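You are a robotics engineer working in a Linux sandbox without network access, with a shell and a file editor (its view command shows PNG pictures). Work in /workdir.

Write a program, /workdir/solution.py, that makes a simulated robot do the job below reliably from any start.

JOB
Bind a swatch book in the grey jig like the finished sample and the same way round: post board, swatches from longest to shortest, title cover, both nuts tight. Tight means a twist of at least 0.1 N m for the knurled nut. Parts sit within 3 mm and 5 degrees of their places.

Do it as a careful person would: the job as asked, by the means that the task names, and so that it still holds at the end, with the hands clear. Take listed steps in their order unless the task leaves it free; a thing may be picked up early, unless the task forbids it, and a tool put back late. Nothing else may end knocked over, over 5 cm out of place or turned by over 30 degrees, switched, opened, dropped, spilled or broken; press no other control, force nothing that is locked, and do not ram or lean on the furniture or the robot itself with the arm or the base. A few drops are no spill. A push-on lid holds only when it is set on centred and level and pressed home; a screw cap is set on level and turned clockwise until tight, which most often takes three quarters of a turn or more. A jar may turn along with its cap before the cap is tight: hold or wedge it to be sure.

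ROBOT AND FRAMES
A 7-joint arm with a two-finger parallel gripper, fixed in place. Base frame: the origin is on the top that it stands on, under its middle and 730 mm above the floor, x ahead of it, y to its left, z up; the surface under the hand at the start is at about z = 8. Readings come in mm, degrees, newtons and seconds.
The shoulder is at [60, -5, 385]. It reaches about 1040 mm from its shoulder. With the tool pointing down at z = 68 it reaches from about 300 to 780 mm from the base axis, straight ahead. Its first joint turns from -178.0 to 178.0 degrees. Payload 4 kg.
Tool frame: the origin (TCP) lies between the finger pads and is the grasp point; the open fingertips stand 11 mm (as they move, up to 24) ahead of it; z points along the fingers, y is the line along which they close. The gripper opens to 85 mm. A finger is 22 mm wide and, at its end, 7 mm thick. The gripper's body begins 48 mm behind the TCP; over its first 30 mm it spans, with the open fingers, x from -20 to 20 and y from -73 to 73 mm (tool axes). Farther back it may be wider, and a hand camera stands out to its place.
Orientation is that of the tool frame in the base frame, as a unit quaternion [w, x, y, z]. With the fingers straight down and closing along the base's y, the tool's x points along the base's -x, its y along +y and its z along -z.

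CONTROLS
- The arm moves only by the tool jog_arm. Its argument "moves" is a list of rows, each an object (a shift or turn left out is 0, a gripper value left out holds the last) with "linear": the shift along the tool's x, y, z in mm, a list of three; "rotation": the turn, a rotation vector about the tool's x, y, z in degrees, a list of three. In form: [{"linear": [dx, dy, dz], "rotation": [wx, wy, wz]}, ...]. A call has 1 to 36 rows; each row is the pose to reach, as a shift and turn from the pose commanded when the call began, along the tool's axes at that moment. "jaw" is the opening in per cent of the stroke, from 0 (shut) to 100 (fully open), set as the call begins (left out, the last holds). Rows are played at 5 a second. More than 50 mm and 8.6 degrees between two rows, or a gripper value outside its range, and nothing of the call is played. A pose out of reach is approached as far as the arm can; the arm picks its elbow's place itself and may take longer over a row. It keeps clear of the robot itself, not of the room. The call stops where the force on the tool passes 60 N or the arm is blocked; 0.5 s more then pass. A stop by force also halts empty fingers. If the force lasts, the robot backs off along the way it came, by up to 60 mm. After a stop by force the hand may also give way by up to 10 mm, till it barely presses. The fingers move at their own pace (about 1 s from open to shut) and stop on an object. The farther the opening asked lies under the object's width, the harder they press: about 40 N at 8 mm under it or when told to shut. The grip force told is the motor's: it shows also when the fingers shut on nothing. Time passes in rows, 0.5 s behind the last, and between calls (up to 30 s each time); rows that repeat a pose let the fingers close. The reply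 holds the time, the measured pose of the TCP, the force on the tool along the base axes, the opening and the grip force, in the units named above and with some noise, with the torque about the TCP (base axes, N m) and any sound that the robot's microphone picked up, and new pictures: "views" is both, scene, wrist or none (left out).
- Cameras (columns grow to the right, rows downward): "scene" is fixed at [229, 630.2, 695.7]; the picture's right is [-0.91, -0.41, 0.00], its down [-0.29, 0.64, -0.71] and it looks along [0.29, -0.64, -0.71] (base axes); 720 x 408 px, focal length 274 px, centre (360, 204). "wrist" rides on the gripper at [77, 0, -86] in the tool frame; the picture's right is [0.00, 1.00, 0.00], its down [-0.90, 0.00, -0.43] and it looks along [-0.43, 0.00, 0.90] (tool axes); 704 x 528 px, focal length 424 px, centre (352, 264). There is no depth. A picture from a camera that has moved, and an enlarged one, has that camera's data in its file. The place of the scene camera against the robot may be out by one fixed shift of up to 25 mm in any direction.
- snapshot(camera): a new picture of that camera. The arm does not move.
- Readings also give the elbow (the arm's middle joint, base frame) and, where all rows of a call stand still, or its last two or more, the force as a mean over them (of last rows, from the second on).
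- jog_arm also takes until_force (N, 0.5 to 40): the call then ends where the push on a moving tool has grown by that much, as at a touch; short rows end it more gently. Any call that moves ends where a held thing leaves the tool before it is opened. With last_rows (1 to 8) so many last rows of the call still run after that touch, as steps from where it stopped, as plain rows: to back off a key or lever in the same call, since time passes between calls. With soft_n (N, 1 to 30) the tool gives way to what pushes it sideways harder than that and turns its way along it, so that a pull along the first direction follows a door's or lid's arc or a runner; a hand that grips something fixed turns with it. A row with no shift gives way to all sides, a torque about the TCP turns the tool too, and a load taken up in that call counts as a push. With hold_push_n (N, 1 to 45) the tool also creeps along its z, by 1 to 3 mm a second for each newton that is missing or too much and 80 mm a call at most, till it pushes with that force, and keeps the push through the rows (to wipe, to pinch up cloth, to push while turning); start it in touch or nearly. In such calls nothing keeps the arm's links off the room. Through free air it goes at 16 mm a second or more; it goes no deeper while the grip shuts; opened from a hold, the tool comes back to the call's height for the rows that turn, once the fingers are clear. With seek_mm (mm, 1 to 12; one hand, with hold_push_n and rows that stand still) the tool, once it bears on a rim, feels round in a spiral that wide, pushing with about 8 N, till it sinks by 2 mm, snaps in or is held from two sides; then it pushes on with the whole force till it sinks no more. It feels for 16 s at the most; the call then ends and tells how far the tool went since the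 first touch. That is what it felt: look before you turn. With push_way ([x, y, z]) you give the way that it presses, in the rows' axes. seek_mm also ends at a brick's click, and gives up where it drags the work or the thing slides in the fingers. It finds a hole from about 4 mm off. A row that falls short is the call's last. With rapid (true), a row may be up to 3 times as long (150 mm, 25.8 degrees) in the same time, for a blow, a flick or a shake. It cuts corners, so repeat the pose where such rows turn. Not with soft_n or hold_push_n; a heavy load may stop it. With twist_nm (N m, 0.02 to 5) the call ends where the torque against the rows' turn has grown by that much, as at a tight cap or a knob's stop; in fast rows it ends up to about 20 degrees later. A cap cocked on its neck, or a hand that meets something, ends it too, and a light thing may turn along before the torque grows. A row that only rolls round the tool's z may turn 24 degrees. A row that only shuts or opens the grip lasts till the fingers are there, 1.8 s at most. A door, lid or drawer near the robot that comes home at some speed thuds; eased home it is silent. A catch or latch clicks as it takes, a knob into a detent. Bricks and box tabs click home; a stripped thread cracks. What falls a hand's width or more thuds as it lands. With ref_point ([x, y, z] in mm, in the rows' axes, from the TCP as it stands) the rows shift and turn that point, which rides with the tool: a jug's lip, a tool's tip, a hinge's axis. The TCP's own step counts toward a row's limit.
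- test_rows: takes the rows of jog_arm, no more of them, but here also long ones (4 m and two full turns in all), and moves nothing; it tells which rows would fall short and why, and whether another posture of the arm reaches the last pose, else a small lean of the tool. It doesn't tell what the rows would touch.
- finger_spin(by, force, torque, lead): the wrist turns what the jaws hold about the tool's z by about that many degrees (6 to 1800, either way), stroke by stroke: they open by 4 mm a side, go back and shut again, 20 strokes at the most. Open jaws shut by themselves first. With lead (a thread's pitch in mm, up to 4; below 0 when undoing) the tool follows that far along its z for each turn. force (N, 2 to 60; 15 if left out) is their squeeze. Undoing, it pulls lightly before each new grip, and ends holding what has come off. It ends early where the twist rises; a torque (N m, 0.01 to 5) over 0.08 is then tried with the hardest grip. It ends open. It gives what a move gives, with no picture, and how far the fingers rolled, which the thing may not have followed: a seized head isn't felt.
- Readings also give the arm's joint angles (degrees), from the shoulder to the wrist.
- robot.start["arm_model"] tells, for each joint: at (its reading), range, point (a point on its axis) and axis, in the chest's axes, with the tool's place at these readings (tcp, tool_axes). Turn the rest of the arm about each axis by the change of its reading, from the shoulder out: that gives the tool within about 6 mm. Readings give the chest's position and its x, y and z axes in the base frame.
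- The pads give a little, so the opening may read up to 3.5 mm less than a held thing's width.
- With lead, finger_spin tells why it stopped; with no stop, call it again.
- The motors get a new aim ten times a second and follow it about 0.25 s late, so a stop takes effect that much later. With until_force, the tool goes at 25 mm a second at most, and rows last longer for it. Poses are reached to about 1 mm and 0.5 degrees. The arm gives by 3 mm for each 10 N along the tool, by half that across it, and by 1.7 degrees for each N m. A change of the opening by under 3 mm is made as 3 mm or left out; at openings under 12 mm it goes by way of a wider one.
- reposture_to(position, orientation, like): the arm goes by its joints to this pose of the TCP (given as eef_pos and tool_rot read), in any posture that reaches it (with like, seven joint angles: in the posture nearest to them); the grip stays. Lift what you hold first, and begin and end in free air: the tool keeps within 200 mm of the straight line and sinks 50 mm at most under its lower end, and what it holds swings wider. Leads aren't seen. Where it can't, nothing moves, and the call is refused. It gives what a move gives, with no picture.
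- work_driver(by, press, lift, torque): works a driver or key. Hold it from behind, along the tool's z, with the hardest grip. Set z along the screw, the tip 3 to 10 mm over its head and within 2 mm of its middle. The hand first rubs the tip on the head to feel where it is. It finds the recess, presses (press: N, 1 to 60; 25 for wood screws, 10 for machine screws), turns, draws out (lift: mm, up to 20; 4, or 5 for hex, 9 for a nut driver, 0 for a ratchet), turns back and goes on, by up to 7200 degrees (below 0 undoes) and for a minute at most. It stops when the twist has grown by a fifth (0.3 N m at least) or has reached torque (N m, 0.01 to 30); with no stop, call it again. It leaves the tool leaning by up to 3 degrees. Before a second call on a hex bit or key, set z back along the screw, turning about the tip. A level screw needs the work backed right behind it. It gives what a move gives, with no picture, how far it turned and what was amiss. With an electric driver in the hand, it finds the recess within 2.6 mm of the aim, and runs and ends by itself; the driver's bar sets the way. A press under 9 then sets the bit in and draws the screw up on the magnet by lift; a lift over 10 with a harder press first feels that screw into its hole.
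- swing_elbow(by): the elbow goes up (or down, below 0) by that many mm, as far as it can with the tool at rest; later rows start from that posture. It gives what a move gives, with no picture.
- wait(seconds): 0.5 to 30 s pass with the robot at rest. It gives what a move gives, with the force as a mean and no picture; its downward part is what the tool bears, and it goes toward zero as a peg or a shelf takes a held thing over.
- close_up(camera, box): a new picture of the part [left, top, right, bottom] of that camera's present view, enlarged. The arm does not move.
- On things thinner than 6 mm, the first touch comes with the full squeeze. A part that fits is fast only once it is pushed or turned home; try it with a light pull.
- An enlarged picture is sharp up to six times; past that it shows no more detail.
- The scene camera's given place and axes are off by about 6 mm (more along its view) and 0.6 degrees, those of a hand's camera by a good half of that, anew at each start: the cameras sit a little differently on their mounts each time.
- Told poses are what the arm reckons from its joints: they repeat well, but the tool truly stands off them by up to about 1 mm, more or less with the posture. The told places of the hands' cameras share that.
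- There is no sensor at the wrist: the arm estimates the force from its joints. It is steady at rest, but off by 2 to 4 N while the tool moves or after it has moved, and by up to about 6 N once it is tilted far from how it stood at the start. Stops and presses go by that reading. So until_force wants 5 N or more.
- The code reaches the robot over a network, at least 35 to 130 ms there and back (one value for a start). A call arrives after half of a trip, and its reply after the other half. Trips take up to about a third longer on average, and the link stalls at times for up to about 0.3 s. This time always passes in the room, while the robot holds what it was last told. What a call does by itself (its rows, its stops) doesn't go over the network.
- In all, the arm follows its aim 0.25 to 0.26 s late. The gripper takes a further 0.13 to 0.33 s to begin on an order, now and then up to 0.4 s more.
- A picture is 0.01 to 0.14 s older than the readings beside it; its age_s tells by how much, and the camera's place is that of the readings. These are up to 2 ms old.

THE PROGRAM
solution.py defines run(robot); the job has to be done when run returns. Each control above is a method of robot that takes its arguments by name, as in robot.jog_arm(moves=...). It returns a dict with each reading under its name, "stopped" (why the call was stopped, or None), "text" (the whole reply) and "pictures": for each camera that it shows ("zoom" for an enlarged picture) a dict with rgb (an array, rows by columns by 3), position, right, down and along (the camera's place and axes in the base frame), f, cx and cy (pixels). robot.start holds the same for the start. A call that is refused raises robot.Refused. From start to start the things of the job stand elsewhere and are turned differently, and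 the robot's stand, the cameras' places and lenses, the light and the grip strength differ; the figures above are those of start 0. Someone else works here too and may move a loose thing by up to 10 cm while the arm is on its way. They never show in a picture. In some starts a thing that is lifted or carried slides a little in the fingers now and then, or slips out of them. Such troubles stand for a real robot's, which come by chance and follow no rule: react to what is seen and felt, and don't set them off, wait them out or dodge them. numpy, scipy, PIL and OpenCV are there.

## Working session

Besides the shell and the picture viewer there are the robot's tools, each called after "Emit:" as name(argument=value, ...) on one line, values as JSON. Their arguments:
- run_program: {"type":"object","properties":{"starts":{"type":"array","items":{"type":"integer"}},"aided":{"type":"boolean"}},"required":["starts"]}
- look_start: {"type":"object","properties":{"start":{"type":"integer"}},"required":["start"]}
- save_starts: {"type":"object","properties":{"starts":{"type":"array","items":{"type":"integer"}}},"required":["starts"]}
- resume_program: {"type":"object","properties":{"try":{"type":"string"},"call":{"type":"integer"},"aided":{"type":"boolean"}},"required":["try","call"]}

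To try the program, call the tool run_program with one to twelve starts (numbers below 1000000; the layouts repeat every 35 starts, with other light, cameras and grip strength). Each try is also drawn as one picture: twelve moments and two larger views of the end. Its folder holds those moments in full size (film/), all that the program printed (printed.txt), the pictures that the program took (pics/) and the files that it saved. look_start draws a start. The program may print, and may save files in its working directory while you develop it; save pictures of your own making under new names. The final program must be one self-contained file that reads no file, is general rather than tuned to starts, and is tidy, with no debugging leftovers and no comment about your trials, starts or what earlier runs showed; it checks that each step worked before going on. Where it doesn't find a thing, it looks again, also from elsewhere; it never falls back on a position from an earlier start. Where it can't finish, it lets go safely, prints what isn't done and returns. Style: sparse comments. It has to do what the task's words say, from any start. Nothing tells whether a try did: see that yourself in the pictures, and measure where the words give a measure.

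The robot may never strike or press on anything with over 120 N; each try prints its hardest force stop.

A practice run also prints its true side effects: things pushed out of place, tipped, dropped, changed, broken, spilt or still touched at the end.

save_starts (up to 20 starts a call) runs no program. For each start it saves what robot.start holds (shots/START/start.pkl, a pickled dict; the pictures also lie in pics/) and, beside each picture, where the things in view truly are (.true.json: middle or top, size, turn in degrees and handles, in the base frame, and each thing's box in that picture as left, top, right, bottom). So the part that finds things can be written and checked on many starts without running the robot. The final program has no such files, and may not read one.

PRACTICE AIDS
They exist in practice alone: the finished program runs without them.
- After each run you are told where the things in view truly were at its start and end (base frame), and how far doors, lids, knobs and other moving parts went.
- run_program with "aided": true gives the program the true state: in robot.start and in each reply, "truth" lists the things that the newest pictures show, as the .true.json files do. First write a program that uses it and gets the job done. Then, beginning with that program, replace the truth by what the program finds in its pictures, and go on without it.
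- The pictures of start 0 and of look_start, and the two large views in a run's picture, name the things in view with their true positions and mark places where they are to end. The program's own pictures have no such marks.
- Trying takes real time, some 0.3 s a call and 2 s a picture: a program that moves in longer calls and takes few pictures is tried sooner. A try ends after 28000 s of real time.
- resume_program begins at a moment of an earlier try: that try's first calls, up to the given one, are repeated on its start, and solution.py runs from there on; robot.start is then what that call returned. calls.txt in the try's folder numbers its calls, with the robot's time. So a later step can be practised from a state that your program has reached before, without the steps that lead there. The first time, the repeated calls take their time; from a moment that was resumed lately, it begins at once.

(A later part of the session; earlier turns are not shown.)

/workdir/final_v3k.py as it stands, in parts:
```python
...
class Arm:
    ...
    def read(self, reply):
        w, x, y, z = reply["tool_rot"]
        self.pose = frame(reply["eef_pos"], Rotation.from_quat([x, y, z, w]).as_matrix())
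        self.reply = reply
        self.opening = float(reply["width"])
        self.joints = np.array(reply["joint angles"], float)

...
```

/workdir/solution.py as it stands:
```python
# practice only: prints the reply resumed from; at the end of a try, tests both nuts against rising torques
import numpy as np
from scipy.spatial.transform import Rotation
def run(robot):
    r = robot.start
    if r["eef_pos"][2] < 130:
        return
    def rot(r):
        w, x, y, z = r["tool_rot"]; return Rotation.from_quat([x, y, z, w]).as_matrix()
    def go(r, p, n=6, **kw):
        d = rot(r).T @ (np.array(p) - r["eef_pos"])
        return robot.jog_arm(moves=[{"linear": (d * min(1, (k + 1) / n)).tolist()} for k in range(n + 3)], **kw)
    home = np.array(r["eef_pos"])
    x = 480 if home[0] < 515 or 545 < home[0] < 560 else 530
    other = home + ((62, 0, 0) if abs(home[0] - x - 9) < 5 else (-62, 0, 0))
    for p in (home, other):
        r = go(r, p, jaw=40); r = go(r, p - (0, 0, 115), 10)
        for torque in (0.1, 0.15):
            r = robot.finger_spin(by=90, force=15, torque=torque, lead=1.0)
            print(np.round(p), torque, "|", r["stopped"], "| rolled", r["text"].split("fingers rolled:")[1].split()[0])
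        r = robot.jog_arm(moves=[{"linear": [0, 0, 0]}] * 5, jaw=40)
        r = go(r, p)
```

Emit:
resume_program(try="076_start128", call=254)

```text
start 128: the program ran to its end; ended at 912 s after 12 calls; force stops 0; side effects: none; picture: runs/083_start128/film.png
truly, at the start (base frame, mm): post board middle [526.0, 317.0, 31.0], turned 160.0 degrees; paper swatch middle [263.0, 61.0, 10.0], turned 180.0 degrees; paper swatch middle [752.0, 195.0, 10.0], turned 176.0 degrees; paper swatch middle [264.0, 229.0, 10.0], turned 180.0 degrees; paper swatch middle [741.0, 27.0, 10.0], turned 176.0 degrees; paper swatch middle [263.0, -23.0, 10.0], turned 180.0 degrees; paper swatch middle [757.0, 279.0, 10.0], turned 176.0 degrees; paper swatch middle [746.0, 111.0, 10.0], turned 176.0 degrees; title cover middle [263.0, 145.0, 10.0], turned 180.0 degrees; knurled nut middle [618.0, 232.0, 6.0], turned -57.0 degrees; knurled nut middle [629.0, -6.0, 6.0], turned -71.0 degrees; second left window handle middle [285.0, -229.0, 447.0], turned to 0.0 degrees (shut 0.0, open 90.0); finished sample middle [494.0, 18.0, 37.0], turned 171.0 degrees; second left window sash middle [539.0, -303.0, 585.0], turned to 0.0 degrees (shut 0.0, open 80.0)
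truly, at the end (base frame, mm): post board middle [530.0, 140.0, 31.0], turned -180.0 degrees; paper swatch middle [535.0, 140.0, 13.0], turned -180.0 degrees; paper swatch middle [540.0, 139.0, 18.0], turned 180.0 degrees; paper swatch middle [545.0, 139.0, 22.0], turned 180.0 degrees; paper swatch middle [550.0, 139.0, 27.0], turned -180.0 degrees; paper swatch middle [555.0, 139.0, 31.0], turned -180.0 degrees; paper swatch middle [560.0, 139.0, 36.0], turned 180.0 degrees; paper swatch middle [566.0, 140.0, 40.0], turned -179.0 degrees; title cover middle [571.0, 139.0, 44.0], turned 180.0 degrees; knurled nut middle [601.0, 125.0, 51.0], turned -64.0 degrees; knurled nut middle [539.0, 125.0, 51.0], turned -70.0 degrees; finished sample middle [494.0, 18.0, 37.0], turned 171.0 degrees; slat rest middle [749.0, 153.0, 4.0], turned 176.0 degrees; slat rest middle [557.0, 338.0, 4.0], turned 178.0 degrees; slat rest middle [263.0, 103.0, 4.0], turned 180.0 degrees
truly, parts that move: second left window handle turns from 0 (shut) to 90 (open) degrees: 0 at the start, 0 to 0 on the way, 0 at the end; second left window sash turns from 0 (shut) to 80 (open) degrees: 0 at the start, 0 to 0 on the way, 0 at the end
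[540. 124. 187.] 0.1 | the twist at the wrist rose to the torque asked for | rolled 1.0
[540. 124. 187.] 0.15 | the twist at the wrist rose to the torque asked for | rolled 2.0
[602. 124. 187.] 0.1 | the twist at the wrist rose to the torque asked for | rolled 0.0
[602. 124. 187.] 0.15 | the twist at the wrist rose to the torque asked for | rolled 2.0
```

Emit:
resume_program(try="076_start130", call=244)

```text
start 130: the program ran to its end; ended at 901 s after 12 calls; force stops 0; side effects: none; picture: runs/084_start130/film.png
truly, at the start (base frame, mm): post board middle [595.0, 284.0, 32.0], turned 26.0 degrees; paper swatch middle [291.0, 27.0, 10.0], turned -178.0 degrees; paper swatch middle [760.0, 102.0, 10.0], turned -180.0 degrees; paper swatch middle [284.0, 195.0, 10.0], turned -178.0 degrees; paper swatch middle [760.0, -66.0, 10.0], turned -180.0 degrees; paper swatch middle [294.0, -57.0, 10.0], turned -178.0 degrees; paper swatch middle [759.0, 186.0, 10.0], turned -180.0 degrees; paper swatch middle [760.0, 18.0, 10.0], turned -180.0 degrees; title cover middle [288.0, 111.0, 10.0], turned -178.0 degrees; knurled nut middle [547.0, 27.0, 6.0], turned -67.0 degrees; knurled nut middle [383.0, 114.0, 6.0], turned -46.0 degrees; finished sample middle [510.0, -99.0, 37.0], turned -169.0 degrees; second left window sash middle [539.0, -353.0, 585.0], turned to 0.0 degrees (shut 0.0, open 80.0); slat rest middle [289.0, 69.0, 4.0], turned -178.0 degrees
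truly, at the end (base frame, mm): post board middle [530.0, 90.0, 31.0], turned -180.0 degrees; paper swatch middle [535.0, 90.0, 13.0], turned -180.0 degrees; paper swatch middle [540.0, 90.0, 18.0], turned -180.0 degrees; paper swatch middle [545.0, 90.0, 22.0], turned -180.0 degrees; paper swatch middle [550.0, 89.0, 27.0], turned -180.0 degrees; paper swatch middle [555.0, 90.0, 31.0], turned 180.0 degrees; paper swatch middle [560.0, 90.0, 36.0], turned 180.0 degrees; paper swatch middle [565.0, 90.0, 40.0], turned 180.0 degrees; title cover middle [570.0, 90.0, 44.0], turned 180.0 degrees; knurled nut middle [601.0, 75.0, 51.0], turned -146.0 degrees; knurled nut middle [539.0, 75.0, 51.0], turned -69.0 degrees; slat rest middle [760.0, 60.0, 4.0], turned -180.0 degrees; finished sample middle [510.0, -99.0, 37.0], turned -169.0 degrees; slat rest middle [535.0, 263.0, 4.0], turned 180.0 degrees; slat rest middle [289.0, 69.0, 4.0], turned -178.0 degrees
truly, parts that move: second left window sash turns from 0 (shut) to 80 (open) degrees: 0 at the start, 0 to 0 on the way, 0 at the end
[538.  76. 188.] 0.1 | the twist at the wrist rose to the torque asked for | rolled 2.0
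[538.  76. 188.] 0.15 | the twist at the wrist rose to the torque asked for | rolled 2.0
[600.  76. 188.] 0.1 | the twist at the wrist rose to the torque asked for | rolled 2.0
[600.  76. 188.] 0.15 | the twist at the wrist rose to the torque asked for | rolled 2.0
```

Emit:
resume_program(try="076_start131", call=253)

```text
start 131: the program ran to its end; ended at 908 s after 12 calls; force stops 0; side effects: none; picture: runs/085_start131/film.png
truly, at the start (base frame, mm): post board middle [569.0, 304.0, 30.0], turned 50.0 degrees; paper swatch middle [286.0, 149.0, 10.0], turned 165.0 degrees; paper swatch middle [756.0, 193.0, 10.0], turned 163.0 degrees; paper swatch middle [328.0, 312.0, 10.0], turned 165.0 degrees; paper swatch middle [708.0, 33.0, 10.0], turned 163.0 degrees; paper swatch middle [265.0, 68.0, 10.0], turned 165.0 degrees; paper swatch middle [781.0, 274.0, 10.0], turned 163.0 degrees; paper swatch middle [732.0, 113.0, 10.0], turned 163.0 degrees; title cover middle [307.0, 230.0, 10.0], turned 165.0 degrees; knurled nut middle [462.0, -123.0, 6.0], turned 52.0 degrees; knurled nut middle [418.0, 108.0, 6.0], turned 45.0 degrees; finished sample middle [513.0, -24.0, 37.0], turned -178.0 degrees; second left window handle middle [285.0, -229.0, 447.0], turned to 0.0 degrees (shut 0.0, open 90.0); slat rest middle [296.0, 190.0, 4.0], turned 165.0 degrees; slat rest middle [744.0, 153.0, 4.0], turned 163.0 degrees; second left window sash middle [539.0, -303.0, 585.0], turned to 0.0 degrees (shut 0.0, open 80.0)
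truly, at the end (base frame, mm): post board middle [530.0, 140.0, 31.0], turned -180.0 degrees; paper swatch middle [534.0, 140.0, 13.0], turned -180.0 degrees; paper swatch middle [539.0, 140.0, 18.0], turned -180.0 degrees; paper swatch middle [544.0, 140.0, 22.0], turned -180.0 degrees; paper swatch middle [550.0, 140.0, 27.0], turned 180.0 degrees; paper swatch middle [555.0, 140.0, 31.0], turned 180.0 degrees; paper swatch middle [560.0, 140.0, 36.0], turned 180.0 degrees; paper swatch middle [564.0, 140.0, 40.0], turned -180.0 degrees; title cover middle [570.0, 140.0, 44.0], turned 180.0 degrees; knurled nut middle [539.0, 125.0, 51.0], turned 128.0 degrees; knurled nut middle [601.0, 125.0, 51.0], turned 27.0 degrees; slat rest middle [744.0, 153.0, 4.0], turned 163.0 degrees; finished sample middle [513.0, -24.0, 37.0], turned -178.0 degrees; slat rest middle [530.0, 320.0, 4.0], turned 180.0 degrees; slat rest middle [296.0, 190.0, 4.0], turned 165.0 degrees
truly, parts that move: second left window handle turns from 0 (shut) to 90 (open) degrees: 0 at the start, 0 to 0 on the way, 0 at the end; second left window sash turns from 0 (shut) to 80 (open) degrees: 0 at the start, 0 to 0 on the way, 0 at the end
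[538. 125. 188.] 0.1 | the twist at the wrist rose to the torque asked for | rolled 0.0
[538. 125. 188.] 0.15 | the twist at the wrist rose to the torque asked for | rolled 1.0
[600. 125. 188.] 0.1 | the twist at the wrist rose to the torque asked for | rolled 0.0
[600. 125. 188.] 0.15 | the twist at the wrist rose to the torque asked for | rolled 0.0
```

Emit:
resume_program(try="076_start132", call=290)

```text
start 132: the program ran to its end; ended at 1003 s after 12 calls; force stops 0; side effects: none; picture: runs/086_start132/film.png
truly, at the start (base frame, mm): post board middle [588.0, 291.0, 31.0], turned -24.0 degrees; paper swatch middle [317.0, 82.0, 10.0], turned -169.0 degrees; paper swatch middle [781.0, 184.0, 10.0], turned 176.0 degrees; paper swatch middle [285.0, 247.0, 10.0], turned -169.0 degrees; paper swatch middle [769.0, 17.0, 10.0], turned 176.0 degrees; paper swatch middle [333.0, -1.0, 10.0], turned -169.0 degrees; paper swatch middle [788.0, 268.0, 10.0], turned 176.0 degrees; paper swatch middle [775.0, 101.0, 10.0], turned 176.0 degrees; title cover middle [301.0, 164.0, 10.0], turned -169.0 degrees; knurled nut middle [555.0, 176.0, 6.0], turned -14.0 degrees; knurled nut middle [487.0, 171.0, 6.0], turned -66.0 degrees; slat rest middle [548.0, 264.0, 4.0], turned 173.0 degrees; slat rest middle [309.0, 123.0, 4.0], turned -169.0 degrees
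truly, at the end (base frame, mm): post board middle [530.0, 90.0, 31.0], turned 180.0 degrees; paper swatch middle [535.0, 90.0, 13.0], turned 180.0 degrees; paper swatch middle [540.0, 90.0, 18.0], turned 180.0 degrees; paper swatch middle [545.0, 90.0, 22.0], turned 180.0 degrees; paper swatch middle [550.0, 89.0, 27.0], turned 180.0 degrees; paper swatch middle [555.0, 90.0, 31.0], turned 180.0 degrees; paper swatch middle [561.0, 90.0, 36.0], turned 179.0 degrees; paper swatch middle [565.0, 90.0, 40.0], turned 180.0 degrees; title cover middle [571.0, 90.0, 44.0], turned 179.0 degrees; knurled nut middle [539.0, 75.0, 51.0], turned 91.0 degrees; knurled nut middle [601.0, 75.0, 51.0], turned -100.0 degrees; finished sample middle [550.0, -22.0, 37.0], turned 166.0 degrees; slat rest middle [778.0, 143.0, 4.0], turned 176.0 degrees; slat rest middle [549.0, 264.0, 4.0], turned 172.0 degrees; slat rest middle [309.0, 123.0, 4.0], turned -169.0 degrees
truly, parts that move: second left window handle turns from 0 (shut) to 90 (open) degrees: 0 at the start, 0 to 0 on the way, 0 at the end; second left window sash turns from 0 (shut) to 80 (open) degrees: 0 at the start, 0 to 0 on the way, 0 at the end
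[538.  76. 188.] 0.1 | the twist at the wrist rose to the torque asked for | rolled 0.0
[538.  76. 188.] 0.15 | the twist at the wrist rose to the torque asked for | rolled 2.0
[600.  76. 188.] 0.1 | the twist at the wrist rose to the torque asked for | rolled 2.0
[600.  76. 188.] 0.15 | the twist at the wrist rose to the torque asked for | rolled 2.0
```

Emit:
resume_program(try="076_start133", call=252)

```text
start 133: the program ran to its end; ended at 927 s after 12 calls; force stops 0; side effects: none; picture: runs/087_start133/film.png
truly, at the start (base frame, mm): post board middle [584.0, 318.0, 31.0], turned -165.0 degrees; paper swatch middle [307.0, 114.0, 10.0], turned 170.0 degrees; paper swatch middle [729.0, 111.0, 10.0], turned 174.0 degrees; paper swatch middle [337.0, 280.0, 10.0], turned 170.0 degrees; paper swatch middle [711.0, -56.0, 10.0], turned 174.0 degrees; paper swatch middle [292.0, 32.0, 10.0], turned 170.0 degrees; paper swatch middle [738.0, 194.0, 10.0], turned 174.0 degrees; paper swatch middle [720.0, 27.0, 10.0], turned 174.0 degrees; title cover middle [322.0, 197.0, 10.0], turned 170.0 degrees; knurled nut middle [441.0, 226.0, 6.0], turned -101.0 degrees; knurled nut middle [596.0, 204.0, 6.0], turned 38.0 degrees; slat rest middle [530.0, 320.0, 4.0], turned -180.0 degrees; slat rest middle [314.0, 156.0, 4.0], turned 170.0 degrees; finished sample middle [503.0, -61.0, 37.0], turned -176.0 degrees; slat rest middle [725.0, 69.0, 4.0], turned 174.0 degrees
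truly, at the end (base frame, mm): post board middle [530.0, 140.0, 31.0], turned -180.0 degrees; paper swatch middle [535.0, 140.0, 13.0], turned -180.0 degrees; paper swatch middle [540.0, 140.0, 18.0], turned 180.0 degrees; paper swatch middle [545.0, 140.0, 22.0], turned 180.0 degrees; paper swatch middle [550.0, 140.0, 27.0], turned 180.0 degrees; paper swatch middle [555.0, 140.0, 31.0], turned 180.0 degrees; paper swatch middle [560.0, 140.0, 36.0], turned 180.0 degrees; paper swatch middle [565.0, 140.0, 40.0], turned 180.0 degrees; title cover middle [570.0, 140.0, 44.0], turned 180.0 degrees; knurled nut middle [539.0, 125.0, 51.0], turned -150.0 degrees; knurled nut middle [601.0, 125.0, 51.0], turned -28.0 degrees; slat rest middle [725.0, 69.0, 4.0], turned 174.0 degrees; finished sample middle [503.0, -61.0, 37.0], turned -176.0 degrees; slat rest middle [530.0, 320.0, 4.0], turned 180.0 degrees; slat rest middle [314.0, 156.0, 4.0], turned 170.0 degrees
truly, parts that move: second left window handle turns from 0 (shut) to 90 (open) degrees: 0 at the start, 0 to 0 on the way, 0 at the end; second left window sash turns from 0 (shut) to 80 (open) degrees: 0 at the start, 0 to 0 on the way, 0 at the end
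[539. 124. 188.] 0.1 | the twist at the wrist rose to the torque asked for | rolled 1.0
[539. 124. 188.] 0.15 | the twist at the wrist rose to the torque asked for | rolled 1.0
[601. 124. 188.] 0.1 | the twist at the wrist rose to the torque asked for | rolled 2.0
[601. 124. 188.] 0.15 | the twist at the wrist rose to the torque asked for | rolled 2.0
```

Emit:
resume_program(try="076_start134", call=253)

```text
start 134: the program ran to its end; ended at 899 s after 12 calls; force stops 0; side effects: none; picture: runs/088_start134/film.png
truly, at the start (base frame, mm): post board middle [457.0, 92.0, 31.0], turned 179.0 degrees; paper swatch middle [237.0, -207.0, 10.0], turned 161.0 degrees; paper swatch middle [724.0, -85.0, 10.0], turned -177.0 degrees; paper swatch middle [293.0, -49.0, 10.0], turned 161.0 degrees; paper swatch middle [731.0, -253.0, 10.0], turned -177.0 degrees; paper swatch middle [210.0, -287.0, 10.0], turned 161.0 degrees; paper swatch middle [720.0, -1.0, 10.0], turned -177.0 degrees; paper swatch middle [727.0, -169.0, 10.0], turned -177.0 degrees; title cover middle [265.0, -128.0, 10.0], turned 161.0 degrees; knurled nut middle [560.0, -53.0, 6.0], turned 154.0 degrees; knurled nut middle [610.0, -50.0, 6.0], turned 152.0 degrees; slat rest middle [457.0, 92.0, 4.0], turned 179.0 degrees
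truly, at the end (base frame, mm): post board middle [480.0, -110.0, 31.0], turned -180.0 degrees; paper swatch middle [485.0, -110.0, 13.0], turned -180.0 degrees; paper swatch middle [490.0, -111.0, 18.0], turned 180.0 degrees; paper swatch middle [495.0, -110.0, 22.0], turned 180.0 degrees; paper swatch middle [500.0, -110.0, 27.0], turned 180.0 degrees; paper swatch middle [505.0, -110.0, 31.0], turned 180.0 degrees; paper swatch middle [510.0, -111.0, 36.0], turned 180.0 degrees; paper swatch middle [515.0, -111.0, 40.0], turned 179.0 degrees; title cover middle [520.0, -111.0, 44.0], turned 180.0 degrees; knurled nut middle [551.0, -125.0, 51.0], turned -164.0 degrees; knurled nut middle [489.0, -125.0, 51.0], turned 129.0 degrees; finished sample middle [488.0, -296.0, 37.0], turned -153.0 degrees; slat rest middle [725.0, -127.0, 4.0], turned -177.0 degrees; slat rest middle [457.0, 92.0, 4.0], turned 179.0 degrees; slat rest middle [251.0, -168.0, 4.0], turned 161.0 degrees
truly, parts that move: second left window handle turns from 0 (shut) to 90 (open) degrees: 0 at the start, 0 to 0 on the way, 0 at the end; second left window sash turns from 0 (shut) to 80 (open) degrees: 0 at the start, 0 to 0 on the way, 0 at the end
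[ 489. -125.  187.] 0.1 | the twist at the wrist rose to the torque asked for | rolled 1.0
[ 489. -125.  187.] 0.15 | the twist at the wrist rose to the torque asked for | rolled 2.0
[ 551. -125.  187.] 0.1 | the twist at the wrist rose to the torque asked for | rolled 1.0
[ 551. -125.  187.] 0.15 | the twist at the wrist rose to the torque asked for | rolled 2.0
```

```bash
cd /workdir; cp final_v3k.py solution.py; md5sum solution.py runs/076_start134/solution.py runs/062_start100/solution.py; python3 -c "import ast;ast.parse(open('solution.py').read());print('parses')"; python3 -c "import solution; print(callable(solution.run))"; grep -nE "open\(|pickle|truth|imwrite|print\(" solution.py
```

```text
c93ac28f6edcb1f1d96e2eff94c1ac13  solution.py
c93ac28f6edcb1f1d96e2eff94c1ac13  runs/076_start134/solution.py
c93ac28f6edcb1f1d96e2eff94c1ac13  runs/062_start100/solution.py
parses
True
2141:        print("The swatch book is bound and both nuts are tight.")
2144:        print(f"Stopped because {trouble}. Not done: {', '.join(left)}.")
```

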